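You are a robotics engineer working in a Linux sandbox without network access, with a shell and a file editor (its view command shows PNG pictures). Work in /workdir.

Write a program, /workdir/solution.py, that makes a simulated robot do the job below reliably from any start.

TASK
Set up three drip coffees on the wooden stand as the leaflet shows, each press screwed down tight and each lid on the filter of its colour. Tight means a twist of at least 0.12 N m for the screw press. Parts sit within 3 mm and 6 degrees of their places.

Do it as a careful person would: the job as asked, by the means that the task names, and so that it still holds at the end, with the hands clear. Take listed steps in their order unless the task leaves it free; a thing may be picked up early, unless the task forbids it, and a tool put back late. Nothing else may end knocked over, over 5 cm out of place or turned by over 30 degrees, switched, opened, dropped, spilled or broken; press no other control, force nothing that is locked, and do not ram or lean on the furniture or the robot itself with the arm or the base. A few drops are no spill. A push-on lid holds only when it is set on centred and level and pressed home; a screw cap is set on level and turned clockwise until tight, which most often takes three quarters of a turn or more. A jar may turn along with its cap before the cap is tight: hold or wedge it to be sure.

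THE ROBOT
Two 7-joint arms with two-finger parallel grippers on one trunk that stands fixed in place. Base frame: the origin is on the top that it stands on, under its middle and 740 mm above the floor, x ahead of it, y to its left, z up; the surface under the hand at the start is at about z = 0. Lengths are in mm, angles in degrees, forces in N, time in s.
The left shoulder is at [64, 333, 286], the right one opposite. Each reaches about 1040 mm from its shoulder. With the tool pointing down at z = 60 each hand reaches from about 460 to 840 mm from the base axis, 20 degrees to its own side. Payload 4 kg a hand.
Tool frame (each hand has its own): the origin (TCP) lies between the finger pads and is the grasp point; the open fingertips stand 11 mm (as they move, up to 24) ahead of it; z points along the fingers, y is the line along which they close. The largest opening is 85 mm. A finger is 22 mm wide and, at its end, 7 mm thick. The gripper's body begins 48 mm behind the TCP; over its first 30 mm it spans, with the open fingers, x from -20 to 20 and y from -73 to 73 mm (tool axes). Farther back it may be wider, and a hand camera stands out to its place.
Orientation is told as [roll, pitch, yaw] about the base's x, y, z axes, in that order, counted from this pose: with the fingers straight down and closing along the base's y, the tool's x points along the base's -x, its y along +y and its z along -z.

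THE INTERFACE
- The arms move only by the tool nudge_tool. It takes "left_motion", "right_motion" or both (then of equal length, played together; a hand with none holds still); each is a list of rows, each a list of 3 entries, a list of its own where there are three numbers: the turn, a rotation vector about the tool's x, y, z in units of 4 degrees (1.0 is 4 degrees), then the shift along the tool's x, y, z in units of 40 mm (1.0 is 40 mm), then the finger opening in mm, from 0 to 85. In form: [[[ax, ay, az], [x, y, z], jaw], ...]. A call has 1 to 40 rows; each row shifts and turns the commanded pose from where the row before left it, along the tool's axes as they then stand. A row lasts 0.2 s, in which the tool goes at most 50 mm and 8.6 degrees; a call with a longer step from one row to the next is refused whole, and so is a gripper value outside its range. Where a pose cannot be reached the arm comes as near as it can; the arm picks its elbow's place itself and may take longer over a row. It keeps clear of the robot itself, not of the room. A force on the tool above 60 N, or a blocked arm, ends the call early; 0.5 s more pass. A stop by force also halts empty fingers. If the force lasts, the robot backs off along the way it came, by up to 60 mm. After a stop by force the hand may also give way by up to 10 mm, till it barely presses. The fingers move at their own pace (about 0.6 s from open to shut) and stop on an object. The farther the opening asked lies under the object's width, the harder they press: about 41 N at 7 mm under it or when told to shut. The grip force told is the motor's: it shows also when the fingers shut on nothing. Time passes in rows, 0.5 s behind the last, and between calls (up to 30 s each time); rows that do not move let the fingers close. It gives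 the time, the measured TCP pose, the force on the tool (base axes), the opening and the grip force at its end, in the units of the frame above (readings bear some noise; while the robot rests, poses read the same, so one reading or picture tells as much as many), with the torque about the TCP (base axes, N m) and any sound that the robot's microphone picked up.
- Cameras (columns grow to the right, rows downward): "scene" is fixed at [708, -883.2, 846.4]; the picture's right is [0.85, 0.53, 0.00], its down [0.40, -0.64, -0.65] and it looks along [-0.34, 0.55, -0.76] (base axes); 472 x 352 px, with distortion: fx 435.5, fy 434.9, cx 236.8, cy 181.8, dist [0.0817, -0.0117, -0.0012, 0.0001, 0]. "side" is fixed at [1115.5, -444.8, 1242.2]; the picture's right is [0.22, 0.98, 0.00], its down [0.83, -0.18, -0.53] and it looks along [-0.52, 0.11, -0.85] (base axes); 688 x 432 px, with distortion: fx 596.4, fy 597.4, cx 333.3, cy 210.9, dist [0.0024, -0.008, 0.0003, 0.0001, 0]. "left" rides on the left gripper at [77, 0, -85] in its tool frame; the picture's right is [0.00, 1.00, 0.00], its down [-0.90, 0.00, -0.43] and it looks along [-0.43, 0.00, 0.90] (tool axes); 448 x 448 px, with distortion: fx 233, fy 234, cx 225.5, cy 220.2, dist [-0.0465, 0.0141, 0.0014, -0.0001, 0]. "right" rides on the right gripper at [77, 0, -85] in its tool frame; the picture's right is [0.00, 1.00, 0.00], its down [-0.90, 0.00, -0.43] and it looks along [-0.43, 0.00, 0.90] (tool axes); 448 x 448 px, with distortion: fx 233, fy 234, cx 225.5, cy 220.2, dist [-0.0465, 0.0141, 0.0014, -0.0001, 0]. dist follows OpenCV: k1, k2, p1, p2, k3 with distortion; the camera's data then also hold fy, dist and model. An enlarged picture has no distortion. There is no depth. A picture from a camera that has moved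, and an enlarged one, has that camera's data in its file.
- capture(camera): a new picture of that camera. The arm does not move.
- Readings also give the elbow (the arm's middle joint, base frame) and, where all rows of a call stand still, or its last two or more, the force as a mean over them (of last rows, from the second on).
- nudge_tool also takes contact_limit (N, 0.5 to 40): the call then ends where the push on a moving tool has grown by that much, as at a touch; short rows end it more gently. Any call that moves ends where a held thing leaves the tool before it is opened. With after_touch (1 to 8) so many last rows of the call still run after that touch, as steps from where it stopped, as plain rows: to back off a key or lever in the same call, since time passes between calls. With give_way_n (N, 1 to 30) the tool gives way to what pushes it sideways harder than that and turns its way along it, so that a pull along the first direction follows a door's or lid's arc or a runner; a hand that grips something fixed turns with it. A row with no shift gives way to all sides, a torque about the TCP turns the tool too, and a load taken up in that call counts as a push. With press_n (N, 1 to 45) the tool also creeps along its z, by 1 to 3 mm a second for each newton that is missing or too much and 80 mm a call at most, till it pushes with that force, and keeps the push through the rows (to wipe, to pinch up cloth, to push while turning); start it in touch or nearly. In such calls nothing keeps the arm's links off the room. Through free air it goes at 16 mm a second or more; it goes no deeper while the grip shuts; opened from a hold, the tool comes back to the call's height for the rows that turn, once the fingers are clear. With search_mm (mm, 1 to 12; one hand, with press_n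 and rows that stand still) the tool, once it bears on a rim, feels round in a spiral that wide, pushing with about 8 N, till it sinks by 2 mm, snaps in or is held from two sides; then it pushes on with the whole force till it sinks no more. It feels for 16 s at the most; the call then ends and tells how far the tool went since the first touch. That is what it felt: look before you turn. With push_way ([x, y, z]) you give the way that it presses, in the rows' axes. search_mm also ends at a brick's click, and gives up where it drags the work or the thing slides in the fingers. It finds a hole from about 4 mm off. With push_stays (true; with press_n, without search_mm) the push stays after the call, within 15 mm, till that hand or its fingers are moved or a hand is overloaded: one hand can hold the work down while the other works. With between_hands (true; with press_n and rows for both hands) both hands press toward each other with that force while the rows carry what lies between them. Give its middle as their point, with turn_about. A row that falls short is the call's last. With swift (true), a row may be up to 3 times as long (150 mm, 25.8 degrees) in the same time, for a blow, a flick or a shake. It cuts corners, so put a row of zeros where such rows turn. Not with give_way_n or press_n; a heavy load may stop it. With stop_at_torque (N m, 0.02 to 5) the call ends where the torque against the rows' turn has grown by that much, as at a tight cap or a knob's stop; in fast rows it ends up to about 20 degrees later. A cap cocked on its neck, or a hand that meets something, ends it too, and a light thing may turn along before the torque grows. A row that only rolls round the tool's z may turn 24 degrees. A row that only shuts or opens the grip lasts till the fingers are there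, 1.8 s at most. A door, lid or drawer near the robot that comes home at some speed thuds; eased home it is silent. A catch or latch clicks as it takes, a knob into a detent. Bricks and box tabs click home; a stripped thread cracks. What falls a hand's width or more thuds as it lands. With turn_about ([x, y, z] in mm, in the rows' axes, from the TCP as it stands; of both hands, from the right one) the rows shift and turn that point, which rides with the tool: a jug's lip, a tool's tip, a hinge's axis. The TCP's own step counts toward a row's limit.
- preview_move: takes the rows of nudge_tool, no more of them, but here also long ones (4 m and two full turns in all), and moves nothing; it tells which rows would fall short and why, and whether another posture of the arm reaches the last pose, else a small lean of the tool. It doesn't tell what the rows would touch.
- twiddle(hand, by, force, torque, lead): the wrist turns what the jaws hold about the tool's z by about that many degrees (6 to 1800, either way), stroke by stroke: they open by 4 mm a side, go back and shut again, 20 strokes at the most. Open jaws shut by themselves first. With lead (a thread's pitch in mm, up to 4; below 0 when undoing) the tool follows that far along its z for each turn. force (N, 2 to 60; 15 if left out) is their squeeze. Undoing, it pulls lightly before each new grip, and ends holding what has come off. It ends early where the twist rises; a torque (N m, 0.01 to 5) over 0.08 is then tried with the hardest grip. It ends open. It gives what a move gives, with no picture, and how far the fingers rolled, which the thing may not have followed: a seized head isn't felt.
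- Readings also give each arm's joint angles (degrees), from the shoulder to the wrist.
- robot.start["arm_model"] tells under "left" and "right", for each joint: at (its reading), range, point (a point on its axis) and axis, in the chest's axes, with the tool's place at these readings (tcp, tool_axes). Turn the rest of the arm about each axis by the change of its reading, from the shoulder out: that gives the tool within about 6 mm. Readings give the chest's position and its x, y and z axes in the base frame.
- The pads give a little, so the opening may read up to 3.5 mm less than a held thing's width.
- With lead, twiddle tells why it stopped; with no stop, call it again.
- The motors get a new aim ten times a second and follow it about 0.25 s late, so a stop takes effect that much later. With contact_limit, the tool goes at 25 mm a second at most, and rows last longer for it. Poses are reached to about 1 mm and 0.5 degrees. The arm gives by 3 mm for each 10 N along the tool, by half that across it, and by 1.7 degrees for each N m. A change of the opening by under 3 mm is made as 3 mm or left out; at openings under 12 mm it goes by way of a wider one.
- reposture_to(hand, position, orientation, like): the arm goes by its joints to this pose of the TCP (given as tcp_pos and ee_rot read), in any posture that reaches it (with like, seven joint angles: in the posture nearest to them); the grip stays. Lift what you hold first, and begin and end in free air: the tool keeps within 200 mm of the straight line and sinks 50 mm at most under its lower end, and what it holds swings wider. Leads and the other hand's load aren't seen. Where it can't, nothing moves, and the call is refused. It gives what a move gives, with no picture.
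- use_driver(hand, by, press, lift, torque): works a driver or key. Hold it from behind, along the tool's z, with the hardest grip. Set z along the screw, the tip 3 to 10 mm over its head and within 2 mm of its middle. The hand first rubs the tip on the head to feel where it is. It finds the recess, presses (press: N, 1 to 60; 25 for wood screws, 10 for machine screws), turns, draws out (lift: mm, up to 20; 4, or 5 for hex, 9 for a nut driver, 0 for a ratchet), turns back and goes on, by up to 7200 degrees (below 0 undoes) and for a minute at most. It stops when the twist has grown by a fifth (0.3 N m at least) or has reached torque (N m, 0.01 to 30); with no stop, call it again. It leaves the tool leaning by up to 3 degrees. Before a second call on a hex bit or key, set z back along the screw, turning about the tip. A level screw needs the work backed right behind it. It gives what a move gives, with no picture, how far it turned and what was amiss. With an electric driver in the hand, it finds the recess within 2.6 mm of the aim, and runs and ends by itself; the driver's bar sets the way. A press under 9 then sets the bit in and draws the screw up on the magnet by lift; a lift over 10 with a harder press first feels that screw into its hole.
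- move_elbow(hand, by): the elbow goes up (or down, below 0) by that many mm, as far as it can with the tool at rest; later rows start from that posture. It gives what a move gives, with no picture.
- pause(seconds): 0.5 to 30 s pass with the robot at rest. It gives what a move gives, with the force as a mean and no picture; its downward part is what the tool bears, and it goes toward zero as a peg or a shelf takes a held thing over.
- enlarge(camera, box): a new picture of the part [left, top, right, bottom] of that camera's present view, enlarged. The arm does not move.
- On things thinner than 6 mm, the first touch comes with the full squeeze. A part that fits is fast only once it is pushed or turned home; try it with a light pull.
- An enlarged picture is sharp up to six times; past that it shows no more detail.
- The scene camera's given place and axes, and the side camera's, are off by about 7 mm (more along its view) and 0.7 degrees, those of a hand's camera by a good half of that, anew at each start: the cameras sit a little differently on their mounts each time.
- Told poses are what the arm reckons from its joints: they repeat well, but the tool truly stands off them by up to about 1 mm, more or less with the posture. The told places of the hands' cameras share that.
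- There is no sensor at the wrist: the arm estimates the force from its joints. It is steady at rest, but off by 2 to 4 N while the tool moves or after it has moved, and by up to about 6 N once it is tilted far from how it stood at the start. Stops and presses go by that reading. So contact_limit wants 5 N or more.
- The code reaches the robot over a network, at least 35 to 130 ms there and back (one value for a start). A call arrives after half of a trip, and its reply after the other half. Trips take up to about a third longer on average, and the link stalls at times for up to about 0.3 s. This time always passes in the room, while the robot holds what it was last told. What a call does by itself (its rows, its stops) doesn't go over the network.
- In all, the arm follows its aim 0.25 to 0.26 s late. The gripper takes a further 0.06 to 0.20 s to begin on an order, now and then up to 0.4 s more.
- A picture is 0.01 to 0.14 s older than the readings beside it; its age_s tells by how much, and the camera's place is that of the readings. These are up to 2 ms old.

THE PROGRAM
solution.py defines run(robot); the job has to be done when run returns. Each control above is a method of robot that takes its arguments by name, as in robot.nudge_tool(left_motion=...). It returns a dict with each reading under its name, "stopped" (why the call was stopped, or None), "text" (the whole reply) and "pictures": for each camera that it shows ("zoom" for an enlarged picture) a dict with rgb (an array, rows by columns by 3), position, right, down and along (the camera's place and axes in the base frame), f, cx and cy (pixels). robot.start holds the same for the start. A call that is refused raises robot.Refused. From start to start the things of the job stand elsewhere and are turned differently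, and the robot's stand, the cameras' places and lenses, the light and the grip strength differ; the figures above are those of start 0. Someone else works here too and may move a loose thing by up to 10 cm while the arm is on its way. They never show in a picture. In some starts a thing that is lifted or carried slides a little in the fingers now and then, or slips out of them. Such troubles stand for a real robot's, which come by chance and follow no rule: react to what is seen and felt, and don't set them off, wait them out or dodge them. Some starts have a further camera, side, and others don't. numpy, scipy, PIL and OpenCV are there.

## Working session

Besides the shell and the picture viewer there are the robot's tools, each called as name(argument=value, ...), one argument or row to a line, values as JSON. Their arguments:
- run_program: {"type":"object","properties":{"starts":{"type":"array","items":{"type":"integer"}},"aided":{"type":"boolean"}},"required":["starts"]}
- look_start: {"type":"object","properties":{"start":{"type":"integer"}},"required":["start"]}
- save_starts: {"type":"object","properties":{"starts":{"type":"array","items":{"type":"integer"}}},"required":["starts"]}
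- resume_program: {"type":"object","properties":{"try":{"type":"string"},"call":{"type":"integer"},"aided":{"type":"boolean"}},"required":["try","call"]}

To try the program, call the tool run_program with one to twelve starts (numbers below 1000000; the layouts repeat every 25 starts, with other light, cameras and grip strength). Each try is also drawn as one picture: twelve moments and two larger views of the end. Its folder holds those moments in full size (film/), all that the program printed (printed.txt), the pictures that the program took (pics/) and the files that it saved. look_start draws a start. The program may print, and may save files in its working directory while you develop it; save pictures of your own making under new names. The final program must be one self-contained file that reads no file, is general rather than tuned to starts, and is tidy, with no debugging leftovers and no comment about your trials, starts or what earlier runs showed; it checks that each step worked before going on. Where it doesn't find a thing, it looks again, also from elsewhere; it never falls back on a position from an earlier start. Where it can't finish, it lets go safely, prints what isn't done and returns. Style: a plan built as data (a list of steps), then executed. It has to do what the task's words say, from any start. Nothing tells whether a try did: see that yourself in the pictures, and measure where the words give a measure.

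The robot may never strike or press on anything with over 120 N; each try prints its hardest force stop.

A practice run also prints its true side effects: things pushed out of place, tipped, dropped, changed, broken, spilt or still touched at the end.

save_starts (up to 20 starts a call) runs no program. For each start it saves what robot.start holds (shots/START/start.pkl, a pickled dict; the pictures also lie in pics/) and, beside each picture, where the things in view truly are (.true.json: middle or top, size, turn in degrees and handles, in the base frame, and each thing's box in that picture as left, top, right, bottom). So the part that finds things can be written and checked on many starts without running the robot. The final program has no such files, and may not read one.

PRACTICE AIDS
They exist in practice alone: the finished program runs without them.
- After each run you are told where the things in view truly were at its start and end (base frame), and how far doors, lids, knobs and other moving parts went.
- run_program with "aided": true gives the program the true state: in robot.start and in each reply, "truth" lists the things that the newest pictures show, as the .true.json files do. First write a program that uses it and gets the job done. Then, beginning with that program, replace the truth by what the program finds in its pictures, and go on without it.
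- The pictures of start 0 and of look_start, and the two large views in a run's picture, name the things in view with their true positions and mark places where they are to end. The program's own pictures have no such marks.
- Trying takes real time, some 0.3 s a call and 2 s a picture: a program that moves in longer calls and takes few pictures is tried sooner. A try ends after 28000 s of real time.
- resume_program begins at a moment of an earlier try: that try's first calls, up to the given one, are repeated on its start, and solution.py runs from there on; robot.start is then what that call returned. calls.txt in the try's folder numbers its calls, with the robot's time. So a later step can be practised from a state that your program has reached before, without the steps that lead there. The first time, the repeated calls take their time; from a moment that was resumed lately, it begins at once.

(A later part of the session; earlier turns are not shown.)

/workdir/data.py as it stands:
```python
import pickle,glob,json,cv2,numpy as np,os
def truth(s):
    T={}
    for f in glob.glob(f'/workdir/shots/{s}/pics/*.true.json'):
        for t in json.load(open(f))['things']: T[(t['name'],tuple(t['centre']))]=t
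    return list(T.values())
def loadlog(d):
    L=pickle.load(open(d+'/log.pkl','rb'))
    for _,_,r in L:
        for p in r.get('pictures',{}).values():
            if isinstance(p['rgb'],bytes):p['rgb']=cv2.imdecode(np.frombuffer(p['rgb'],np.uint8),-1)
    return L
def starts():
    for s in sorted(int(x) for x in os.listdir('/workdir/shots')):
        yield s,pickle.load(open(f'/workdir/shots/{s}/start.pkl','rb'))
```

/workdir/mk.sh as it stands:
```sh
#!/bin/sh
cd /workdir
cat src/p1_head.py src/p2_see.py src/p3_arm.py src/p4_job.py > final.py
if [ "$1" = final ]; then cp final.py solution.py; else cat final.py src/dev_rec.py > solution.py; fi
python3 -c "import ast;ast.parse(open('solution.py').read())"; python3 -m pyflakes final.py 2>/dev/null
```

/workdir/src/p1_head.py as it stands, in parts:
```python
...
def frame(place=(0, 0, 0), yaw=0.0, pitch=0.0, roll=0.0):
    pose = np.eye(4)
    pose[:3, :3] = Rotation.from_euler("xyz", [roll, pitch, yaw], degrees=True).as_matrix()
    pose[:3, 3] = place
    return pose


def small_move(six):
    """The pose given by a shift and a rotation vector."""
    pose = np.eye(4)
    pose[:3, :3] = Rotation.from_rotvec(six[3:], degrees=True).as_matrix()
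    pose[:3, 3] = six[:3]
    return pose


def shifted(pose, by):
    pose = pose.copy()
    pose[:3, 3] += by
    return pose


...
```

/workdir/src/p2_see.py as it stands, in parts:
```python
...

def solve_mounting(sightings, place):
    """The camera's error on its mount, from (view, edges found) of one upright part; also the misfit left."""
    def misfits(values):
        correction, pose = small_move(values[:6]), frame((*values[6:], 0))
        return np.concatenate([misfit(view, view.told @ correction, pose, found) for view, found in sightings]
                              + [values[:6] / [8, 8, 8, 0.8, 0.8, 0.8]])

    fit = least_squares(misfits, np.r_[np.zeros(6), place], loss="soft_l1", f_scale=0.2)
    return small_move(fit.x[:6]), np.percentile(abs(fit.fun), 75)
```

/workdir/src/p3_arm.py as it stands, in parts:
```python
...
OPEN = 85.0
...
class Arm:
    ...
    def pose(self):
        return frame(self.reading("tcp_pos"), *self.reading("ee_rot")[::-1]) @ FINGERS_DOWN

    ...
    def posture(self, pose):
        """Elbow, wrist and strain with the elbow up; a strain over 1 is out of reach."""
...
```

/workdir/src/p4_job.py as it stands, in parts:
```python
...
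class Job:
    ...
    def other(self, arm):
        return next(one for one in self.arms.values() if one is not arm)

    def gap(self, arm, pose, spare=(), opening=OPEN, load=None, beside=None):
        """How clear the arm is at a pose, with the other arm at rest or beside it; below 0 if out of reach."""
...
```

```bash
cd /workdir && sed -n 1,345p src/p4_job.py
```

```text
# ------------------------------------------------------------------ the room

class Room:
    """What is known of the things on the table."""

    def __init__(self):
        self.stand = self.leaflet = self.wall = None
        self.things = []

    def clearance(self, balls, spare=()):
        """The least gap between some balls and all but the spared things."""
        points = balls[:, :3]
        gaps = [points[:, 2]]
        for pose, radius, height in (thing.body for thing in self.things if thing not in spare):
            local = points - pose[:3, 3]
            gaps.append(np.hypot(np.maximum(norm(local[:, :2], axis=1) - radius, 0), np.maximum(local[:, 2] - height, 0)))
        if self.stand is not None:
            gaps.append(norm(np.maximum(abs(apply(inv(self.stand), points)) - [*STAND_HALF, STAND_TOP], 0), axis=1))
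        if self.leaflet is not None:
            x, y, z = apply(inv(self.leaflet), points).T
            before = (z * LEAFLET_RUN - y * LEAFLET_TOP) / np.hypot(LEAFLET_RUN, LEAFLET_TOP)
            gaps += [np.max([abs(x) - LEAFLET_HALF, z - LEAFLET_TOP, before], axis=0) - 10, self.wall - y]
        return (np.min(gaps, axis=0) - balls[:, 3]).min()

    def is_taken(self, pose):
        """Whether the stand, the leaflet or a known thing is at this place of the table."""
        if self.stand is not None and np.all(abs((inv(self.stand) @ pose)[:2, 3]) < STAND_HALF):
            return True
        if self.leaflet is not None:
            x, y = (inv(self.leaflet) @ pose)[:2, 3]
            if y > LEAFLET_DEPTH or y > 0 and abs(x) < LEAFLET_HALF:
                return True
        return any(apart(thing.pose, pose) < 35 for thing in self.things)

    def bodies(self, *spare):
        return [thing.body for thing in self.things if thing not in spare]

    def loose(self, kind, colour):
        return [thing for thing in self.things if (thing.kind, thing.colour, thing.placed) == (kind, colour, False)]

    def is_complete(self):
        names = [(thing.kind, thing.colour) for thing in self.things]
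        return all(names.count((kind, "")) >= 3 if kind in PALE_KINDS else all((kind, c) in names for c in COLOURS)
                   for kind in KINDS)

    def add(self, thing):
        if thing.colour:
            self.things = [old for old in self.things if old not in self.loose(thing.kind, thing.colour)]
        self.things.append(thing)


def gap_between(balls, others):
    return (norm(balls[:, None, :3] - others[:, :3], axis=2) - balls[:, 3:] - others[:, 3]).min()


# ------------------------------------------------------------------ grips and seats

@dataclass(frozen=True)
class Grip:
    width: float
    opening: float      # on the way to and from the part
    height: float       # at which the fingers cross the part's axis
    floor: float        # the fingertips stay above this height
    turns: tuple        # of the hand, from the part's x axis

    def hold(self, pitch):
        """The tool's pose in the frame of the part, before any turn."""
        lean = np.radians(abs(pitch))
        bite = (self.height - self.floor - 11 * np.sin(lean)) / np.cos(lean)
        return tool_pose((0, 0, self.height), 0, pitch) @ frame((0, 0, bite - tip_ahead(self.width)))


ANY_TURN = tuple(range(0, 360, 15))
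GRIPS = {
    "glass": [Grip(65.3, OPEN, 80.0, 54.0, ANY_TURN)],
    "filter": [Grip(59.6, OPEN, 47.0, 26.0, tuple(turn for turn in ANY_TURN if abs(wrap(turn, 180)) <= 30))],
    "press": [Grip(6.8, 20.0, 39.5, 32.0, (0, 180)), Grip(21.8, 30.0, 39.5, 32.0, (90, 270))],
    "lid": [Grip(15.6, 36.0, 28.5, 22.0, ANY_TURN)],
}
PITCHES = (0, 8, -8, 15, -15, 22, 29)
HOVER = 45.0


@dataclass(frozen=True)
class Seat:
    below: str          # what a part goes on or into
    height: float       # of the part's foot over the table
    depth: float        # of the part's foot under the mouth that takes it


SEATS = {"glass": Seat("stand", 10.2, 11.8), "filter": Seat("glass", 89.0, 6.0),
         "press": Seat("filter", 116.0, 33.0), "lid": Seat("filter", 143.0, 6.0)}
THREAD_TURNS, THREAD_LENGTH = 6, 6.6
LIGHT_PUSH, FIRM_PUSH, HARDEST_PUSH = 10.0, 35.0, 44.0
TIGHT = 0.12


@dataclass
class Load:
    """A part in the fingers, or one that is to be taken."""
    thing: Thing
    grip: Grip
    hold: np.ndarray    # the tool in the frame of the part
    turn: float         # of the hand, from the part's x axis

    @property
    def grasp(self):
        return self.thing.pose @ frame(yaw=self.turn) @ self.hold

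    @property
    def balls(self):
        shape = KINDS[self.thing.kind]
        rims = [ring(shape.radius - 10, level, count=12)[:, :3] for level in (10, shape.height / 2, shape.height - 10)]
        return moved_balls(inv(self.hold), np.c_[np.vstack(rims), np.full(36, 12.0)])


def level(pose, height):
    return frame((*pose[:2, 3], height), yaw_of(pose))


# ------------------------------------------------------------------ the job

VIEWPOINTS = (      # hand, bearing, radius, height, twist, pitch
    ("left", -45, 300, 360, 0, 15), ("left", -62, 470, 340, 0, 10), ("right", 30, 380, 340, 0, 10),
    ("right", -15, 470, 340, 0, 15), ("right", 15, 560, 340, 0, 18), ("right", -35, 300, 360, 0, 15),
    ("left", -28, 470, 340, 0, 10), ("right", 70, 330, 340, 0, 0), ("left", -85, 330, 340, 0, 0),
    ("left", -20, 600, 340, 0, 10), ("right", -40, 520, 340, 0, 5), ("right", 0, 660, 300, 0, 10),
    ("right", 45, 560, 340, 0, 10), ("right", 0, 280, 300, 0, -10), ("left", -45, 280, 300, 0, -10))


class Job:
    def __init__(self, robot):
        readings = dict(robot.start)
        self.arms = {name: Arm(robot, name, readings) for name in ("right", "left")}
        self.room = Room()
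        self.colours = None
        self.stacks = [{} for _ in HOLLOWS]
        self.doubted = []

    # getting about

    def other(self, arm):
        return next(one for one in self.arms.values() if one is not arm)

    def gap(self, arm, pose, spare=(), opening=OPEN, load=None, beside=None):
        """How clear the arm is at a pose, with the other arm at rest or beside it; below 0 if out of reach."""
        if arm.posture(pose)[2] > 1.001:
            return -np.inf
        other = self.other(arm)
        hand = moved_balls(pose, np.vstack([hand_balls(opening), load.balls]) if load else hand_balls(opening))
        balls = np.vstack([hand, arm.links(pose)])
        robot = np.vstack([MAST, other.balls(other.rest if beside is None else beside)])
        return min(self.room.clearance(balls, spare), gap_between(balls, robot) - 10, gap_between(hand, arm.column()) - 10)

    def gap_now(self, arm, pose):
        opening = arm.load.grip.width if arm.load else arm.jaw
        return self.gap(arm, pose, (), opening, arm.load, self.other(arm).pose)

    def travel(self, arm, goal):
        """Takes an arm to a pose by the first way that is clear."""
        arm.lift_elbow()
        start = arm.pose
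        ways = [line(start, goal)] if apart(start, goal) < 200 and norm(turn_between(start, goal)) < 45 else []
        lowest = 200 if self.room.is_complete() else 340
        ways += [arm.sweep(goal, lowest + rise, pull) for pull in (0, 120, 240) for rise in (0, 60, 130, 200)]
        need = np.clip(min(self.gap_now(arm, start), self.gap_now(arm, goal)) - 3, -10, 20)
        for path in ways:
            if all(self.gap_now(arm, pose) >= need for pose in path) and arm.can_follow(path):
                return arm.move(*path)
        raise Trouble(f"the {arm.name} arm finds no clear way")

    def park(self, arm):
        if norm(arm.pose[:3, 3] - arm.rest[:3, 3]) > 10:
            self.travel(arm, arm.rest)

    def visit(self, arm, poses):
        """Takes an arm to the first of these poses that is clear, with the other arm out of the way."""
        self.park(self.other(arm))
        pose = next((pose for pose in poses if self.gap_now(arm, pose) > 12), None)
        if pose is None:
            raise Trouble(f"the {arm.name} arm has no room to look from")
        self.travel(arm, pose)

    def hover_over(self, arm, place):
        self.visit(arm, (arm.over(place + rise * UP, twist) for rise in (0, 50) for twist in (0, 45, -45, 90, -90)))

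    # looking

    def look_round(self, arm, view):
        """Notes new things in a whole picture, and forgets those that have left."""
        for thing in [thing for thing in self.room.things if not thing.placed]:
            points = apply(thing.pose, ring(18, KINDS[thing.kind].rings[0][1], count=24)[:, :3])
            if view.shows(points).all() and view.look_up("table", points).mean() > 0.85:
                self.room.things.remove(thing)
        for spot in sorted(spot_things(view), key=lambda spot: -spot.score):
            if not self.room.is_taken(spot.pose) and view.shows(spot.pose[:3, 3]):
                thing = identify(arm.zoom(hull(*spot.body, 14)), spot)
                if thing and not self.room.is_taken(thing.pose):
                    self.room.add(thing)

    def measure(self, arm, thing, reach, slack=STANDING):
        """A thing's pose from an enlarged picture; it has to be within reach of where it is expected."""
        view = arm.zoom(hull(*thing.body, reach + 4))
        hiders = [body for body in self.room.bodies(thing) if apart(body[0], thing.pose) > 20]
        if arm.load:
            hiders.append((arm.pose @ inv(arm.load.hold), KINDS[arm.load.thing.kind].radius + 3, 30))
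        steps = span(reach, 1)
        pose, agreement = locate(view, thing.kind, grid_of_poses(thing.pose, steps, steps, span(4, 2)), slack, hiders)
        if agreement < 0.55:
            raise Missing(f"the {thing} is not where it was", thing)
        return view, pose

    def survey(self):
        """Looks over the table till the stand, the leaflet and all parts are known."""
        room, views = self.room, [arm.view(arm.lens) for arm in self.arms.values()]
        for name, *values in VIEWPOINTS:
            arm = self.arms[name]
            arm.jaw = OPEN
            try:
                self.visit(arm, [arm.from_polar(*values)])
            except Trouble:
                continue
            views.append(arm.look())
            if room.stand is None and len(views) > 3:
                room.stand = find_stand(views)
            if self.colours is None:
                self.read_leaflet(views)
            self.look_round(arm, views[-1])
            if room.stand is not None and self.colours and room.is_complete():
                return
        if room.stand is None or self.colours is None:
            raise Trouble("the stand or the leaflet is not to be seen")

    def read_leaflet(self, views):
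        leaflet = find_leaflet(views)
        if leaflet is None:
            return
        self.colours, self.room.leaflet = read_colour_order(views, leaflet), leaflet
        self.room.wall = max(LEAFLET_DEPTH + 30, *(apply(inv(leaflet), arm.shoulder)[1] + 90 for arm in self.arms.values()))
        for arm in self.arms.values():
            poses = map(arm.resting, REST_BEARINGS[arm.name])
            arm.rest = next((pose for pose in poses if self.room.clearance(arm.balls(pose)[8:]) > 30), arm.rest)

    def calibrate(self, name):
        """Finds how a hand camera sits on its mount, from views of one part from several sides."""
        arm = self.arms[name]

        def poses_over(thing):
            top = thing.pose[:3, 3] + (KINDS[thing.kind].height + 50) * UP
            poses = [arm.over(top, -100), arm.over(top + 110 * UP), arm.over(top + 40 * UP) @ frame((-85, 0, 0)),
                     arm.over(top), arm.over(top, 100)]
            clear = ([shifted(pose, rise * UP) for rise in (0, 30, 60)] for pose in poses)
            return [next((pose for pose in column if self.gap(arm, pose) > 15), None) for column in clear]

        things = [thing for thing in self.room.things if thing.colour and not thing.placed]
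        things.sort(key=lambda thing: (self.doubted.count(thing), thing.kind != "filter",
                                       abs(norm((thing.pose[:3, 3] - arm.shoulder)[:2]) - 400)))
        thing = next((thing for thing in things if all(pose is not None for pose in poses_over(thing))), None)
        if thing is None:
            raise Trouble(f"the {name} camera has no part to look at")
        self.doubted.append(thing)
        sightings = []
        for pose in poses_over(thing):
            self.visit(arm, [pose])
            view, seen = self.measure(arm, thing, 15)
            edges = visible_edges(view, KINDS[thing.kind].edges, seen, [(seen, *KINDS[thing.kind].core)])
            sightings.append((view, find_edges(view, edges, seen, 0.6)))
        correction, left_over = solve_mounting(sightings, thing.pose[:2, 3])
        if left_over > 0.45:
            raise Trouble(f"the {name} camera's views do not agree")
        arm.correction = correction

    def find_front(self):
        """Measures the stand and turns its frame so that the label lies on the side of -y."""
        arm, room = self.arms["right"], self.room
        self.hover_over(arm, room.stand[:3, 3] + 230 * UP)
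        view = arm.look()
        edges = visible_edges(view, STAND_EDGES, room.stand, room.bodies())
        rough = best_match(view, edges[::2], grid_of_poses(room.stand, span(20, 2), span(20, 2), yaw=span(6, 1)), 1.2)
        pose, agreement = fit_edges(view, edges, rough, np.array([20, 20, 0.5, 0.1, 0.1, 5]), (4, 2.5, 2.5))
        if agreement < 0.45:
            room.stand = None
            self.survey()
            raise Trouble("the stand is not where it was")
        sides = sorted((level(pose, 0) @ frame(yaw=turn) for turn in (0, 180)),
                       key=lambda side: abs(wrap(yaw_of(side) - yaw_of(room.leaflet))))
        room.stand = sides[0]
        for stand in sides:
            if self.shows_label(arm, stand):
                room.stand = stand
                return
        raise Trouble("the stand's label is not to be seen")

    def shows_label(self, arm, stand):
        x, z = np.meshgrid(span(45, 1.5), span(5, 2.5) + STAND_TOP / 2)
        face = apply(stand, np.c_[x.ravel(), np.full(x.size, -STAND_HALF[1] - 1), z.ravel()])
        poses = (stand @ tool_pose((along, -STAND_HALF[1] - out, 200), 90 + turn)
                 for turn in (0, 40, -40, 80, -80) for out in (60, 90) for along in (0, 60, -60))
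        poses = [pose for pose in poses if self.gap(arm, pose) > 15]
        for pose in poses[::len(poses) // 3 + 1]:
            self.visit(arm, [pose])
            view = arm.zoom(face)
            shown = view.shows(face) & ~np.any([behind(view, face, *body) for body in self.room.bodies()], axis=0)
            if shown.mean() > 0.4:
                return view.look_up("pale", face[shown]).mean() > 0.35
        return False

    # moving parts

    def seat_of(self, kind, slot):
        below = self.stacks[slot].get(SEATS[kind].below)
        return level(below.pose if below else self.room.stand @ frame((HOLLOWS[slot], 0, 0)), SEATS[kind].height)

    def ease(self, arm, pose, load, spare, rise):
        """How well a hand gets down to a grasp and up again; None if it does not."""
        gap = min(self.gap(arm, shifted(pose, up * UP), spare, load.grip.opening) for up in (0, rise))
        return min(gap, 25) - 40 * arm.posture(pose)[2] ** 3 if gap > 3 else None

    def best_delivery(self, arm, load, slot):
        """The ease and the yaw of the best way to set a part in its place."""
        kind = load.thing.kind
        seat, spare = self.seat_of(kind, slot)[:3, 3], [load.thing, *self.stacks[slot].values()]
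        eases = [(self.ease(arm, frame(seat, yaw) @ load.hold, load, spare, SEATS[kind].depth + 30), yaw)
                 for yaw in ANY_TURN]
        return max(((ease, yaw) for ease, yaw in eases if ease is not None), default=None)

    def choose(self, things, slot):
        """The best hand, part and grasp for a place on the stand."""
        options = []
        for pitch in PITCHES:
            for arm, grip in itertools.product(self.arms.values(), GRIPS[things[0].kind]):
                hold = grip.hold(pitch)
                delivery = self.best_delivery(arm, Load(things[0], grip, hold, 0), slot)
                for thing, turn in itertools.product(things if delivery else (), grip.turns):
                    load = Load(thing, grip, hold, turn)
                    spare = [near for near in self.room.things if apart(near.pose, thing.pose) < 20]
                    ease = self.ease(arm, load.grasp, load, spare, HOVER + 10)
                    if ease is not None:
                        cost = 1.5 * abs(pitch) + 8 * (arm.name == "left") + 15 * GRIPS[thing.kind].index(grip)
                        options.append((ease + delivery[0] - cost + 25 * (thing.pose[2, 3] > 0), arm, load))
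            if options and max(option[0] for option in options) > 30 - 1.5 * abs(pitch):
                break
        if not options:
            raise Trouble(f"no hand gets at the {things[0]}")
```

```bash
cd /workdir && sed -n 345,700p src/p4_job.py
```

```text
            raise Trouble(f"no hand gets at the {things[0]}")
        return max(options, key=lambda option: option[0])[1:]

    def take(self, arm, load):
        thing = load.thing
        arm.jaw = OPEN
        self.visit(arm, [arm.raised(load.grasp, rise) for rise in (120, 170)])
        self.look_round(arm, arm.look())
        for reach in (12, 4):
            view, pose = self.measure(arm, thing, reach)
            thing.pose = level(with_turn(view, thing.kind, pose), thing.pose[2, 3])
            spare = [near for near in self.room.things if apart(near.pose, thing.pose) < 20]
            if thing not in spare or self.ease(arm, load.grasp, load, spare, HOVER) is None:
                raise Trouble(f"the {thing} needs another grasp")
            arm.jaw = load.grip.opening if reach == 4 else OPEN
            self.travel(arm, shifted(load.grasp, HOVER * UP))
        if arm.feel(load.grasp, 5):
            raise Trouble(f"the fingers met something on their way to the {thing}")
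        if abs(arm.set_jaw(0) - load.grip.width) > 3:
            arm.set_jaw(load.grip.opening)
            raise Trouble(f"the fingers did not get the {thing}")
        self.room.things.remove(thing)
        arm.load = load
        arm.move(shifted(arm.aim, (HOVER + 10) * UP))

    def measure_load(self, arm):
        """Looks at how the part sits in the fingers."""
        load = arm.load
        thing = Thing(load.thing.kind, load.thing.colour, arm.pose @ inv(load.hold))
        view = arm.zoom(hull(*thing.body, 10))
        pivot = frame((0, 0, load.grip.height))
        poses = grid_of_poses(thing.pose @ pivot, x=span(8, 1), z=span(10, 1), pitch=span(16, 2)) @ inv(pivot)
        pose, agreement = locate(view, thing.kind, poses, HELD)
        if agreement < 0.5:
            raise Trouble(f"the {thing} does not show in the fingers")
        load.hold = inv(pose) @ view.tool

    def measure_seat(self, arm, slot, yaw):
        """Looks past the held part at what it is to go on."""
        load, kind = arm.load, arm.load.thing.kind
        seat = self.seat_of(kind, slot)
        mouth = seat[:3, 3] + (SEATS[kind].depth + load.hold[2, 3]) * UP
        self.visit(arm, (tool_pose(mouth + rise * UP, yaw + turn) @ frame((-88, 0, 0))
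                         for turn in (0, 30, -30, 60, -60, 90, -90) for rise in (25, 60, 100)))
        below = self.stacks[slot].get(SEATS[kind].below)
        if below:
            below.pose = level(self.measure(arm, below, 5)[1], below.pose[2, 3])
            return self.seat_of(kind, slot)
        hollow = level(seat, 0)
        view = arm.zoom(hull(hollow, HOLLOW_RADIUS, STAND_TOP, 12))
        hiders = [*self.room.bodies(), (arm.pose @ inv(load.hold), *load.thing.body[1:])]
        edges = visible_edges(view, ring(HOLLOW_RADIUS, STAND_TOP), hollow, hiders)
        rough = best_match(view, edges, grid_of_poses(hollow, span(6, 0.5), span(6, 0.5)), 0.5)
        hollow, agreement = fit_edges(view, edges, rough, RESTING)
        if agreement < 0.4:
            raise Trouble("the hollow is not where it was")
        return level(hollow, SEATS[kind].height)

    def let_go(self, arm):
        """Opens the fingers and lifts the hand clear."""
        load, arm.load = arm.load, None
        load.thing.pose = arm.pose @ inv(load.hold)
        self.room.things.append(load.thing)
        arm.set_jaw(load.grip.opening)
        arm.move(shifted(arm.aim, HOVER * UP))
        arm.set_jaw(OPEN)

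    def deliver(self, arm, slot):
        load, thing = arm.load, arm.load.thing
        delivery = self.best_delivery(arm, load, slot)
        if delivery is None:
            raise Trouble(f"the {thing} cannot be brought to its place")
        seat = frame(self.measure_seat(arm, slot, delivery[1])[:3, 3], delivery[1])
        depth = SEATS[thing.kind].depth
        self.travel(arm, shifted(seat @ load.hold, (depth + 25) * UP))
        self.measure_load(arm)
        arm.settle(shifted(seat @ load.hold, (depth + 6) * UP))
        arm.feel(shifted(seat @ load.hold, -2 * UP), 2)
        if (arm.pose @ inv(load.hold))[2, 3] > seat[2, 3] + 2:
            raise Trouble(f"the {thing} caught on its way in")
        self.let_go(arm)
        thing.pose = level(seat, seat[2, 3])
        self.check_seated(arm, thing, seat)
        thing.placed = True
        self.stacks[slot][thing.kind] = thing

    def check_seated(self, arm, thing, seat):
        if thing.kind == "press":
            pose = find_tab(arm.zoom(hull(*thing.body, 6)), thing.pose)
        else:
            pose = self.measure(arm, thing, 6, TILTED)[1]
        thing.pose = level(pose, seat[2, 3])
        if apart(pose, seat) > 2.8 or abs(pose[2, 3] - seat[2, 3]) > 2.8 or tilt_of(pose) > 4:
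            raise Trouble(f"the {thing} does not sit right")

    def set_in_place(self, kind, slot):
        """Brings a part to its place on the stand."""
        arm = next((arm for arm in self.arms.values() if arm.load), None)
        if arm is None:
            colour = "" if kind in PALE_KINDS else self.colours[slot]
            if not self.room.loose(kind, colour):
                self.survey()
            if not self.room.loose(kind, colour):
                raise Trouble(f"no loose {kind} is to be seen")
            arm, load = self.choose(self.room.loose(kind, colour), slot)
            self.take(arm, load)
        self.deliver(arm, slot)

    def screw_down(self, slot):
        """Screws a press down, makes sure of its twist, and leaves the filter's ears along the stand."""
        arm, press, cup = self.arms["right"], self.stacks[slot]["press"], self.stacks[slot]["filter"]
        arm.jaw = OPEN
        self.hover_over(arm, cup.pose[:3, 3] + 130 * UP)
        view, pose = self.measure(arm, cup, 5)
        cup.pose = level(pose, cup.pose[2, 3])
        press.pose = find_tab(view, level(pose, press.pose[2, 3]))
        driver = Driver(arm, press, cup)
        self.travel(arm, shifted(driver.grasp(), HOVER * UP))
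        try:
            driver.run_down()
            driver.tighten()
            driver.align(yaw_of(self.room.stand))
        finally:
            driver.let_go()

    def inspect(self, slot):
        """Checks a finished coffee from above."""
        arm, stack = self.arms["right"], self.stacks[slot]
        arm.jaw = OPEN
        self.hover_over(arm, stack["lid"].pose[:3, 3] + 100 * UP)
        stack["lid"].placed = False
        if not self.room.loose("lid", stack["lid"].colour):
            return
        self.check_seated(arm, stack["lid"], self.seat_of("lid", slot))
        stack["lid"].placed = True

    def clear_hands(self):
        for arm in self.arms.values():
            self.park(arm)

    # after trouble

    def recover(self, trouble):
        """Gets the hands up and clear, and brings what is known up to date."""
        for arm in self.arms.values():
            lost = arm.load and abs(arm.reading("width") - arm.load.grip.width) > 4
            if lost:
                arm.set_jaw(arm.load.grip.opening)
                arm.load = None
            if self.gap_now(arm, arm.pose) < 15 or lost:
                arm.move(arm.raised(arm.pose, 60))
            if lost:
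                arm.set_jaw(OPEN)
                self.look_round(arm, arm.look())
        if isinstance(trouble, Missing) and not trouble.args[1].placed and trouble.args[1] in self.room.things:
            self.room.things.remove(trouble.args[1])
            for arm in self.arms.values():
                if apart(arm.pose, trouble.args[1].pose) < 150 and not arm.load:
                    self.visit(arm, [arm.raised(arm.pose, max(220 - arm.pose[2, 3], 0))])
                    self.look_round(arm, arm.look())

    def put_back(self):
        """Sets down what a hand still holds where it came from."""
        for arm in self.arms.values():
            if arm.load:
                self.travel(arm, shifted(arm.load.grasp, (HOVER + 10) * UP))
                arm.feel(shifted(arm.load.grasp, -2 * UP), 3)
                self.let_go(arm)


class Driver:
    """Turns a press by its tab, stroke by stroke.

    The push on the press holds the filter down on its glass. At the thread's end the filter
    slides round with the press, so the push sets the twist and the thread cannot strip.
    """
    GRIP = GRIPS["press"][0]

    def __init__(self, arm, press, cup):
        self.arm, self.press, self.cup = arm, press, cup
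        self.last_yaw = yaw_of(arm.over(cup.pose[:3, 3], -90) @ FINGERS_DOWN)
        self.push, self.gripped, self.idle = 0.0, False, []

    def stroke_left(self):
        """How far the tab can be turned till the stroke's end."""
        return (yaw_of(self.press.pose) - self.last_yaw - 5) % 180 + 5

    def grasp(self):
        place = (*self.cup.pose[:2, 3], max(self.press.pose[2, 3], SEATS["press"].height - THREAD_LENGTH))
        return frame(place, self.last_yaw + self.stroke_left()) @ self.GRIP.hold(0)

    def take_hold(self):
        arm, grasp = self.arm, self.grasp()
        above = shifted(grasp, 20 * UP)
        swing = wrap(yaw_of(grasp @ FINGERS_DOWN) - self.last_yaw - 90) - wrap(yaw_of(arm.aim @ FINGERS_DOWN) - self.last_yaw - 90)
        arm.jaw = self.GRIP.opening
        turned = arm.aim @ frame(yaw=-swing)
        rows = [[[0, 0, -swing / 36], [0, 0, 0], arm.jaw]] * 9 if abs(swing) > 5 else []
        arm.aim = turned if rows else arm.aim
        if arm.play(rows + arm.rows([above]), above) or arm.feel(grasp, 5):
            raise Trouble("the fingers met something on their way to the tab")
        self.gripped = True
        if abs(arm.set_jaw(0) - self.GRIP.width) > 2.5:
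            raise Trouble("the fingers did not get the tab")

    def let_go(self):
        if not self.gripped:
            return
        arm = self.arm
        while self.push > LIGHT_PUSH:
            self.bear(0, max(self.push - 13, LIGHT_PUSH))
        slack = [[0, 0, 0], [0, 0, -GIVE * self.push / 40], 0]
        self.push, self.gripped, arm.jaw = 0.0, False, self.GRIP.opening
        arm.aim, above = arm.pose, shifted(arm.pose, 20 * UP)
        arm.play([slack, STILL + [arm.jaw]] + arm.rows([above]), above)

    def bear(self, angle, push):
        """Turns clockwise under a push and steers back to the filter's axis; gives the twist felt."""
        arm, count = self.arm, int(abs(angle) / 12) + 1
        aside = apply(inv(arm.pose), self.cup.pose[:3, 3]) * [1, 1, 0]
        rows = [[[0, 0, 0], list(aside / 40), 0]] + [STILL + [0]] * (3 if push != self.push else 0)
        self.push = push
        stopped = arm.play(rows + [[[0, 0, angle / count / 4], [0, 0, 0], 0]] * count, arm.pose, press_n=push)
        self.press.pose = arm.pose @ inv(self.GRIP.hold(0))
        if stopped:
            raise Trouble(f"the turn was stopped: {stopped}")
        return arm.reading("wrist_torque")[2]

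    def turn(self, angle, push):
        """Turns by any angle, taking new holds as needed; gives the twist felt at the end."""
        while True:
            room = wrap(yaw_of(self.arm.pose @ FINGERS_DOWN) - self.last_yaw - 90) + 90
            if not self.gripped or room < min(angle, 5):
                self.let_go()
                self.take_hold()
                continue
            part = min(angle, room + 2)
            twist, angle = self.bear(part, push), angle - part
            if angle <= 0:
                return twist

    def ears(self):
        pose = level(self.cup.pose, self.cup.pose[2, 3])
        self.cup.pose = with_turn(self.arm.zoom(hull(*self.cup.body, 4)), "filter", pose)
        return yaw_of(self.cup.pose)

    def turns_along(self, angle, push):
        before = self.ears()
        self.turn(angle, push)
        return abs(wrap(before - self.ears() - angle, 180)) < angle / 2

    def run_down(self):
        sunk = SEATS["press"].height - self.press.pose[2, 3]
        for _ in range(int((THREAD_TURNS - 0.5) * 2 * (1 - sunk / THREAD_LENGTH))):
            self.idle.append(self.turn(180, LIGHT_PUSH))
        self.turn(10, LIGHT_PUSH)
        for _ in range(12):
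            if self.turns_along(90, LIGHT_PUSH):
                return
        raise Trouble("the press does not take its thread")

    def tighten(self):
        idle = np.mean(self.idle + [0.0] * 5)
        for push in (FIRM_PUSH, HARDEST_PUSH, HARDEST_PUSH):
            for step in np.linspace(self.push, push, 3)[1:]:
                self.turn(5, step)
            self.turn(20, push)
            twist = np.mean([self.turn(8, push) for _ in range(14)]) - idle
            if twist > TIGHT + 0.06:
                return
        if twist < TIGHT:
            raise Trouble(f"the press takes a twist of only {twist:.2f} N m")

    def align(self, yaw):
        while self.push > LIGHT_PUSH:
            self.bear(0, max(self.push - 13, LIGHT_PUSH))
        for _ in range(5):
            off = (self.ears() - yaw + 10) % 180 - 10
            if abs(off) < 2:
                return
            self.turn(off - 4 * (off > 20), 5.0)
        raise Trouble("the filter's ears do not come into line")


# ------------------------------------------------------------------ the plan

SLOTS = range(len(HOLLOWS))
PLAN = (        # words, the coffee that it belongs to, action, its arguments
    [("look over the table", None, Job.survey, ())]
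    + [(f"calibrate the {name} camera", None, Job.calibrate, (name,)) for name in ("left", "right")]
    + [("find the stand's front", None, Job.find_front, ())]
    + [(f"set {kind} {slot + 1} in place", slot, Job.set_in_place, (kind, slot))
       for kind in ("glass", "filter") for slot in SLOTS]
    + [step for slot in SLOTS for step in ((f"set press {slot + 1} in place", slot, Job.set_in_place, ("press", slot)),
                                           (f"screw press {slot + 1} tight", slot, Job.screw_down, (slot,)))]
    + [(f"set lid {slot + 1} in place", slot, Job.set_in_place, ("lid", slot)) for slot in SLOTS])
TRIES = 6


def attempt(robot, action, *arguments):
    """Runs an action; gives the trouble that ended it, or None."""
    try:
        action(*arguments)
    except (Trouble, robot.Refused) as trouble:
        return trouble
    return None


def run(robot):
    job, undone, spoilt = Job(robot), [], set()
    for words, slot, action, arguments in PLAN:
        if spoilt & {None, slot}:
            undone.append(words)
            continue
        for _ in range(TRIES):
            trouble = attempt(robot, action, job, *arguments)
            if trouble is None:
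                break
            print(f"{words}: {trouble.args[0]}")
            attempt(robot, job.recover, trouble)
        else:
            attempt(robot, job.put_back)
            undone.append(words)
            spoilt.add(slot)
    attempt(robot, job.clear_hands)
    print("Not done: " + "; ".join(undone) if undone else "All three coffees are set up.")
```

```bash
cd /workdir && grep -n "solve_mounting" runs/021_start6/lines.txt; cat runs/021_start3/lines.txt | cut -c1-260; python3 - <<'E'
from data import *
L=loadlog('runs/021_start6')
for i in (0,5,6,48,51):
    n,kw,r=L[i]
    print(i,n,kw,[k for k in r.keys()])
    for k,p in r['pictures'].items(): print('  ',k,{a:b for a,b in p.items() if a!='rgb'},p['rgb'].shape)
    print(r.get('left_tcp_pos'),r.get('left_ee_rot'))
E
```

```text
109:  # solve_mounting [-15.2   14.7   32.44] [  4.27   6.5  -10.82] misfit 7.063
128:  # solve_mounting [2.47 7.02 6.85] [ 1.75 -1.22  1.88] misfit 1.542
147:  # solve_mounting [-15.07  14.52  32.74] [  4.17   6.45 -10.75] misfit 6.892
166:  # solve_mounting [2.38 7.16 7.08] [ 1.8  -1.22  1.85] misfit 1.526
185:  # solve_mounting [-15.44  14.97  32.9 ] [  4.36   6.59 -10.52] misfit 7.197
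### survey () cpu 1
1 move_ r 0 {'hand': 'right', 'by': 300} t 2.5 [425.2, -338.3, 289.2] [0.0, 0.0, 0.0] F [-1.3, -1.5, 0.6] Tz 0.03 w 85.3 0.0 q [-56, 14, 166] 
3 nudge l 25  t 8.2 [331.9, 231.1, 370.1] [0.1, 0.2, 159.9] F [-0.3, 1.9, -1.7] Tz 0.02 w 85.3 0.0 q [1, 0, 0] 
### TROUBLE the stand or the leaflet is not to be seen
### recover  cpu 2
4 nudge r 3  t 9.8 [425.7, -338.0, 348.8] [0.0, -0.1, 0.0] F [-2.2, 0.2, 0.3] Tz -0.12 w 85.3 0.1 q [-57, 12, 169] 
### survey () cpu 2
### TROUBLE the stand or the leaflet is not to be seen
### recover  cpu 3
5 nudge r 3  t 11.6 [425.6, -338.1, 409.0] [0.0, -0.1, 0.0] F [-1.3, 0.0, -0.4] Tz 0.04 w 85.3 0.0 q [-57, 11, 170] 
### survey () cpu 3
### TROUBLE the stand or the leaflet is not to be seen
### recover  cpu 3
6 nudge r 3  t 13.2 [425.5, -338.2, 468.9] [0.0, -0.1, 0.0] F [-2.8, 0.5, -0.1] Tz 0.15 w 85.3 0.0 q [-57, 13, 169] 
### survey () cpu 3
### TROUBLE the stand or the leaflet is not to be seen
### recover  cpu 4
7 nudge r 3  t 15.1 [425.3, -338.0, 529.5] [0.0, 0.0, 0.0] F [-1.7, -0.7, 0.1] Tz 0.01 w 85.3 0.0 q [-47, 13, 170] 
### survey () cpu 4
### TROUBLE the stand or the leaflet is not to be seen
### recover  cpu 4
8 nudge r 3  t 16.7 [425.7, -338.0, 532.1] [0.0, -0.1, 0.0] F [-1.2, -0.3, 0.2] Tz -0.08 w 85.3 0.0 q [-34, 9, 174] 
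### survey () cpu 4
### TROUBLE the stand or the leaflet is not to be seen
### recover  cpu 4
9 nudge r 3  t 18.0 [425.3, -338.3, 534.1] [0.0, -0.5, 0.0] F [-1.4, 0.1, 0.4] Tz -0.04 w 85.3 0.0 q [-28, 7, 175] 
### put_back  cpu 4
### clear_hands  cpu 4
### TROUBLE the right arm finds no clear way
0 start {} ['stopped', 'text', 't', 'left_tcp_pos', 'left_ee_rot', 'left_ft_force', 'left_wrist_torque', 'left_width', 'left_finger_force', 'left_joint angles', 'left_elbow', 'right_tcp_pos', 'right_ee_rot', 'right_ft_force', 'right_wrist_torque', 'right_width', 'right_finger_force', 'right_joint angles', 'right_elbow', 'chest position', 'chest axes', 'truth', 'pictures', 'arm_model']
   scene {'position': array([ 632.6, -785.3,  897. ]), 'right': array([0.9226, 0.3857, 0.    ]), 'down': array([ 0.3253, -0.7782, -0.5372]), 'along': array([-0.2072,  0.4956, -0.8435]), 'f': 372.1, 'cx': 236.8, 'cy': 181.8, 'fy': 371.6, 'dist': array([ 0.0817, -0.0117, -0.0012,  0.0001,  0.    ]), 'model': 'radial', 'age_s': 0.034} (352, 472, 3)
   right {'position': array([ 284.3, -491.8,  414.3]), 'right': array([-0.0072,  1.    , -0.0028]), 'down': array([0.9018, 0.0077, 0.4321]), 'along': array([ 4.321e-01,  6.000e-04, -9.018e-01]), 'f': 233.0, 'cx': 225.5, 'cy': 220.2, 'fy': 234.0, 'dist': array([-0.0465,  0.0141,  0.0014, -0.0001,  0.    ]), 'model': 'radial', 'age_s': 0.029} (448, 448, 3)
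   left {'position': array([464.2, -56.9, 364.1]), 'right': array([-4.2e-03,  1.0e+00, -8.0e-04]), 'down': array([0.9026, 0.0041, 0.4306]), 'along': array([ 0.4306,  0.001 , -0.9026]), 'f': 233.0, 'cx': 225.5, 'cy': 220.2, 'fy': 234.0, 'dist': array([-0.0465,  0.0141,  0.0014, -0.0001,  0.    ]), 'model': 'radial', 'age_s': 0.026} (448, 448, 3)
   side {'position': array([-979.7,  228.4, 1035.7]), 'right': array([-0.3234, -0.9463,  0.    ]), 'down': array([-0.5033,  0.172 , -0.8468]), 'along': array([ 0.8013, -0.2738, -0.5319]), 'f': 596.4, 'cx': 333.3, 'cy': 210.9, 'fy': 597.4, 'dist': array([ 0.0024, -0.008 ,  0.0003,  0.0001,  0.    ]), 'model': 'radial', 'age_s': 0.045} (432, 688, 3)
[540.7, -57.4, 280.3] [0.0, 0.0, 0.1]
5 capture {'camera': 'left'} ['stopped', 'text', 'taken', 'truth', 'pictures']
   left {'position': array([366.6,  24.4, 460.6]), 'right': array([-0.707 , -0.7072,  0.0036]), 'down': array([-0.6948,  0.6956,  0.1826]), 'along': array([-0.1316,  0.1265, -0.9832]), 'f': 233.0, 'cx': 225.5, 'cy': 220.2, 'fy': 234.0, 'dist': array([-0.0465,  0.0141,  0.0014, -0.0001,  0.    ]), 'model': 'radial', 'age_s': 0.016} (448, 448, 3)
None None
6 enlarge {'camera': 'left', 'box': [207, 64, 281, 138]} ['stopped', 'text', '5.83 times; it has an f, cx and cy of its own', 'truth', 'pictures']
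   zoom {'position': array([366.7,  24.3, 460.5]), 'right': array([-0.7075, -0.7067,  0.0035]), 'down': array([-0.6944,  0.696 ,  0.183 ]), 'along': array([-0.1318,  0.1269, -0.9832]), 'f': 1357.9, 'cx': 113.5, 'cy': 928.3, 'age_s': 0.032} (448, 448, 3)
None None
48 enlarge {'camera': 'left', 'box': [129, 121, 321, 313]} ['stopped', 'text', '2.30 times; it has an f, cx and cy of its own', 'truth', 'pictures']
   zoom {'position': array([103.6, -29. , 194.1]), 'right': array([-0.1523,  0.9883, -0.0054]), 'down': array([0.8904, 0.1396, 0.4333]), 'along': array([ 0.429 ,  0.0612, -0.9013]), 'f': 534.9, 'cx': 225.0, 'cy': 232.0, 'age_s': 0.019} (448, 448, 3)
None None
51 enlarge {'camera': 'left', 'box': [166, 121, 282, 237]} ['stopped', 'text', '3.82 times; it has an f, cx and cy of its own', 'truth', 'pictures']
   zoom {'position': array([204.9, -90.6, 303.8]), 'right': array([-0.9445, -0.3284,  0.0017]), 'down': array([-0.2952,  0.8514,  0.4334]), 'along': array([-0.1438,  0.4089, -0.9011]), 'f': 889.4, 'cx': 229.7, 'cy': 382.9, 'age_s': 0.023} (448, 448, 3)
None None
```

```bash
cd /workdir && python3 - <<'E'
import re
def sub(f,a,b,n=1):
    s=open(f).read(); assert s.count(a)>=1,(f,a); open(f,'w').write(s.replace(a,b) if n==0 else s.replace(a,b,n))
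open('ed.py','w').write('''def sub(f,a,b,n=1):
    f='/workdir/src/'+{'1':'p1_head','2':'p2_see','3':'p3_arm','4':'p4_job','d':'dev_rec'}[str(f)]+'.py'
    s=open(f).read(); assert s.count(a)>=1,(f,a); assert n==0 or s.count(a)==n,(s.count(a),a); open(f,'w').write(s.replace(a,b))
''')
from ed import sub
sub(2,'def solve_mounting(sightings, place):','def solve_mounting(sightings, part):')
sub(2,'small_move(values[:6]), frame((*values[6:], 0))','small_move(values[:6]), shifted(part, (*values[6:], 0))')
sub(2,'np.r_[np.zeros(6), place]','np.zeros(8)')
sub(4,'solve_mounting(sightings, thing.pose[:2, 3])','solve_mounting(sightings, thing.pose)')
sub(4,'''    def gap(self, arm, pose, spare=(), opening=OPEN, load=None, beside=None):
        """How clear the arm is at a pose, with the other arm at rest or beside it; below 0 if out of reach."""
        if arm.posture(pose)[2] > 1.001:''','''    def gap(self, arm, pose, spare=(), opening=OPEN, load=None, beside=None, strain=1.0):
        """How clear the arm is at a pose, with the other arm at rest or beside it; below 0 if out of reach."""
        if arm.posture(pose)[2] > strain + 0.005:''')
sub(4,'''        return self.gap(arm, pose, (), opening, arm.load, self.other(arm).pose)''','''        return self.gap(arm, pose, (), opening, arm.load, self.other(arm).pose, max(1.0, arm.posture(arm.pose)[2]))''')
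E
./mk.sh
```

```text
(no output)
```

run_program(
  starts=[6,3,1],
  aided=true,
)

```text
start 6: the program ran to its end; ended at 730 s after 481 calls; force stops 0; side effects: none; picture: runs/022_start6/film.png
truly, at the start (base frame, mm): coffee stand middle [372.0, -203.0, 11.0], turned -47.0 degrees; milk glass middle [210.0, -217.0, 43.0], turned -174.0 degrees; red drip filter middle [130.0, -82.0, 30.0], turned 126.0 degrees; red filter lid middle [582.0, -217.0, 17.0], turned 43.0 degrees; milk glass middle [735.0, -299.0, 43.0], turned -95.0 degrees; gold drip filter middle [226.0, 105.0, 30.0], turned 23.0 degrees; gold filter lid middle [507.0, -464.0, 17.0], turned -163.0 degrees; milk glass middle [493.0, -14.0, 43.0], turned 45.0 degrees; teal drip filter middle [302.0, -308.0, 30.0], turned 49.0 degrees; teal filter lid middle [642.0, -519.0, 17.0], turned -98.0 degrees; screw press middle [379.0, -420.0, 23.0], turned 63.0 degrees; screw press middle [572.0, -376.0, 23.0], turned 137.0 degrees; screw press middle [431.0, -91.0, 23.0], turned -156.0 degrees; leaflet middle [631.0, 71.0, 133.0], turned -46.0 degrees
truly, at the end (base frame, mm): coffee stand middle [372.0, -203.0, 11.0], turned -47.0 degrees; milk glass middle [372.0, -203.0, 53.0], turned -10.0 degrees; red drip filter middle [294.0, -118.0, 119.0], turned -150.0 degrees; red filter lid middle [582.0, -217.0, 17.0], turned 43.0 degrees; milk glass middle [450.0, -288.0, 53.0], turned 115.0 degrees; gold drip filter middle [372.0, -204.0, 119.0], turned 120.0 degrees; gold filter lid middle [507.0, -464.0, 17.0], turned -163.0 degrees; milk glass middle [294.0, -118.0, 53.0], turned 121.0 degrees; teal drip filter middle [449.0, -288.0, 119.0], turned 27.0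 degrees; teal filter lid middle [642.0, -519.0, 17.0], turned -98.0 degrees; screw press middle [379.0, -420.0, 23.0], turned 63.0 degrees; screw press middle [567.0, -374.0, 23.0], turned 136.0 degrees; screw press middle [431.0, -91.0, 23.0], turned -156.0 degrees
set glass 3 in place: the glass does not show in the fingers
set glass 3 in place: the glass does not show in the fingers
set press 1 in place: the press caught on its way in
set press 1 in place: the press caught on its way in
set press 1 in place: the press caught on its way in
set press 1 in place: the press caught on its way in
set press 1 in place: the press caught on its way in
set press 1 in place: the press caught on its way in
set press 2 in place: the press caught on its way in
set press 2 in place: the press caught on its way in
set press 2 in place: the press caught on its way in
set press 2 in place: the press caught on its way in
set press 2 in place: the press caught on its way in
set press 2 in place: the press caught on its way in
set press 3 in place: the press caught on its way in
set press 3 in place: the press caught on its way in
set press 3 in place: the press caught on its way in
set press 3 in place: the press caught on its way in
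set press 3 in place: the press caught on its way in
set press 3 in place: the press caught on its way in
Not done: set press 1 in place; screw press 1 tight; set press 2 in place; screw press 2 tight; set press 3 in place; screw press 3 tight; set lid 1 in place; set lid 2 in place; set lid 3 in place

start 3: the program ran to its end; ended at 711 s after 474 calls; force stops 0; side effects: none; picture: runs/022_start3/film.png
truly, at the start (base frame, mm): coffee stand middle [289.0, -135.0, 11.0], turned -45.0 degrees; milk glass middle [424.0, 83.0, 43.0], turned 44.0 degrees; red drip filter middle [113.0, 47.0, 30.0], turned -34.0 degrees; red filter lid middle [640.0, -192.0, 17.0], turned -139.0 degrees; milk glass middle [330.0, 149.0, 43.0], turned -146.0 degrees; gold drip filter middle [200.0, 239.0, 30.0], turned -64.0 degrees; gold filter lid middle [438.0, -104.0, 17.0], turned -40.0 degrees; milk glass middle [515.0, -12.0, 43.0], turned 59.0 degrees; teal drip filter middle [359.0, -26.0, 30.0], turned -138.0 degrees; teal filter lid middle [220.0, -274.0, 17.0], turned -124.0 degrees; screw press middle [453.0, -466.0, 23.0], turned 81.0 degrees; screw press middle [449.0, -323.0, 23.0], turned 75.0 degrees; screw press middle [558.0, -87.0, 23.0], turned -41.0 degrees; leaflet middle [555.0, 172.0, 133.0], turned -46.0 degrees
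truly, at the end (base frame, mm): coffee stand middle [289.0, -139.0, 11.0], turned -45.0 degrees; milk glass middle [371.0, -218.0, 53.0], turned 155.0 degrees; red drip filter middle [206.0, -59.0, 119.0], turned 121.0 degrees; red filter lid middle [640.0, -192.0, 17.0], turned -139.0 degrees; milk glass middle [330.0, 149.0, 43.0], turned -146.0 degrees; gold drip filter middle [200.0, 239.0, 30.0], turned -64.0 degrees; gold filter lid middle [438.0, -104.0, 17.0], turned -40.0 degrees; milk glass middle [207.0, -58.0, 53.0], turned -91.0 degrees; teal drip filter middle [370.0, -218.0, 119.0], turned -60.0 degrees; teal filter lid middle [220.0, -274.0, 17.0], turned -124.0 degrees; screw press middle [259.0, -116.0, 34.0], turned 46.0 degrees; screw press middle [449.0, -323.0, 23.0], turned 76.0 degrees; screw press middle [592.0, -25.0, 18.0], turned 39.0 degrees
set glass 1 in place: the glass does not sit right
set glass 1 in place: the glass does not show in the fingers
set glass 1 in place: the glass does not show in the fingers
set glass 1 in place: the glass does not show in the fingers
set glass 1 in place: the glass does not show in the fingers
set glass 2 in place: the glass does not show in the fingers
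set glass 2 in place: the glass does not show in the fingers
set glass 2 in place: the glass does not show in the fingers
set glass 2 in place: the glass caught on its way in
set glass 2 in place: the glass does not show in the fingers
set glass 2 in place: the glass does not show in the fingers
set press 1 in place: the press caught on its way in
set press 1 in place: the press caught on its way in
set press 1 in place: the press caught on its way in
set press 1 in place: the press caught on its way in
set press 1 in place: the press caught on its way in
set press 1 in place: the press caught on its way in
set press 3 in place: the right arm was stopped: stopped in row 13 (right hand): the held thing left the tool; the commanded pose is now the measured one
set press 3 in place: the press caught on its way in
set press 3 in place: the press caught on its way in
set press 3 in place: the press caught on its way in
set press 3 in place: the right arm was stopped: stopped in row 4 (right hand): the held thing left the tool; the commanded pose is now the measured one
set press 3 in place: the press caught on its way in
Not done: set glass 2 in place; set filter 2 in place; set press 1 in place; screw press 1 tight; set press 2 in place; screw press 2 tight; set press 3 in place; screw press 3 tight; set lid 1 in place; set lid 2 in place; set lid 3 in place

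start 1: the program ran to its end; ended at 140 s after 101 calls; force stops 0; side effects: none; picture: runs/022_start1/film.png
truly, at the start (base frame, mm): coffee stand middle [339.0, -184.0, 11.0], turned -46.0 degrees; milk glass middle [346.0, -4.0, 43.0], turned 64.0 degrees; red drip filter middle [200.0, 47.0, 30.0], turned 115.0 degrees; red filter lid middle [737.0, -272.0, 17.0], turned 58.0 degrees; milk glass middle [430.0, -109.0, 43.0], turned -96.0 degrees; gold drip filter middle [173.0, 199.0, 30.0], turned -45.0 degrees; gold filter lid middle [704.0, -452.0, 17.0], turned 154.0 degrees; milk glass middle [413.0, 73.0, 43.0], turned 139.0 degrees; teal drip filter middle [130.0, -178.0, 30.0], turned -118.0 degrees; teal filter lid middle [469.0, -472.0, 17.0], turned -106.0 degrees; screw press middle [527.0, -187.0, 23.0], turned -49.0 degrees; screw press middle [393.0, -381.0, 23.0], turned 142.0 degrees; screw press middle [541.0, -77.0, 23.0], turned 62.0 degrees; leaflet middle [589.0, 130.0, 133.0], turned -47.0 degrees
truly, at the end (base frame, mm): coffee stand middle [339.0, -184.0, 11.0], turned -46.0 degrees; milk glass middle [346.0, -4.0, 43.0], turned 64.0 degrees; red drip filter middle [200.0, 47.0, 30.0], turned 115.0 degrees; red filter lid middle [737.0, -272.0, 17.0], turned 58.0 degrees; milk glass middle [430.0, -109.0, 43.0], turned -96.0 degrees; gold drip filter middle [173.0, 199.0, 30.0], turned -45.0 degrees; gold filter lid middle [704.0, -452.0, 17.0], turned 154.0 degrees; milk glass middle [413.0, 73.0, 43.0], turned 139.0 degrees; teal drip filter middle [130.0, -178.0, 30.0], turned -118.0 degrees; teal filter lid middle [469.0, -472.0, 17.0], turned -106.0 degrees; screw press middle [527.0, -187.0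, 23.0], turned -49.0 degrees; screw press middle [393.0, -381.0, 23.0], turned 142.0 degrees; screw press middle [541.0, -77.0, 23.0], turned 62.0 degrees
calibrate the right camera: the gold filter is not where it was
calibrate the right camera: the gold filter is not where it was
calibrate the right camera: the gold filter is not where it was
calibrate the right camera: the gold filter is not where it was
calibrate the right camera: the gold filter is not where it was
calibrate the right camera: the gold filter is not where it was
Not done: calibrate the right camera; find the stand's front; set glass 1 in place; set glass 2 in place; set glass 3 in place; set filter 1 in place; set filter 2 in place; set filter 3 in place; set press 1 in place; screw press 1 tight; set press 2 in place; screw press 2 tight; set press 3 in place; screw press 3 tight; set lid 1 in place; set lid 2 in place; set lid 3 in place
```

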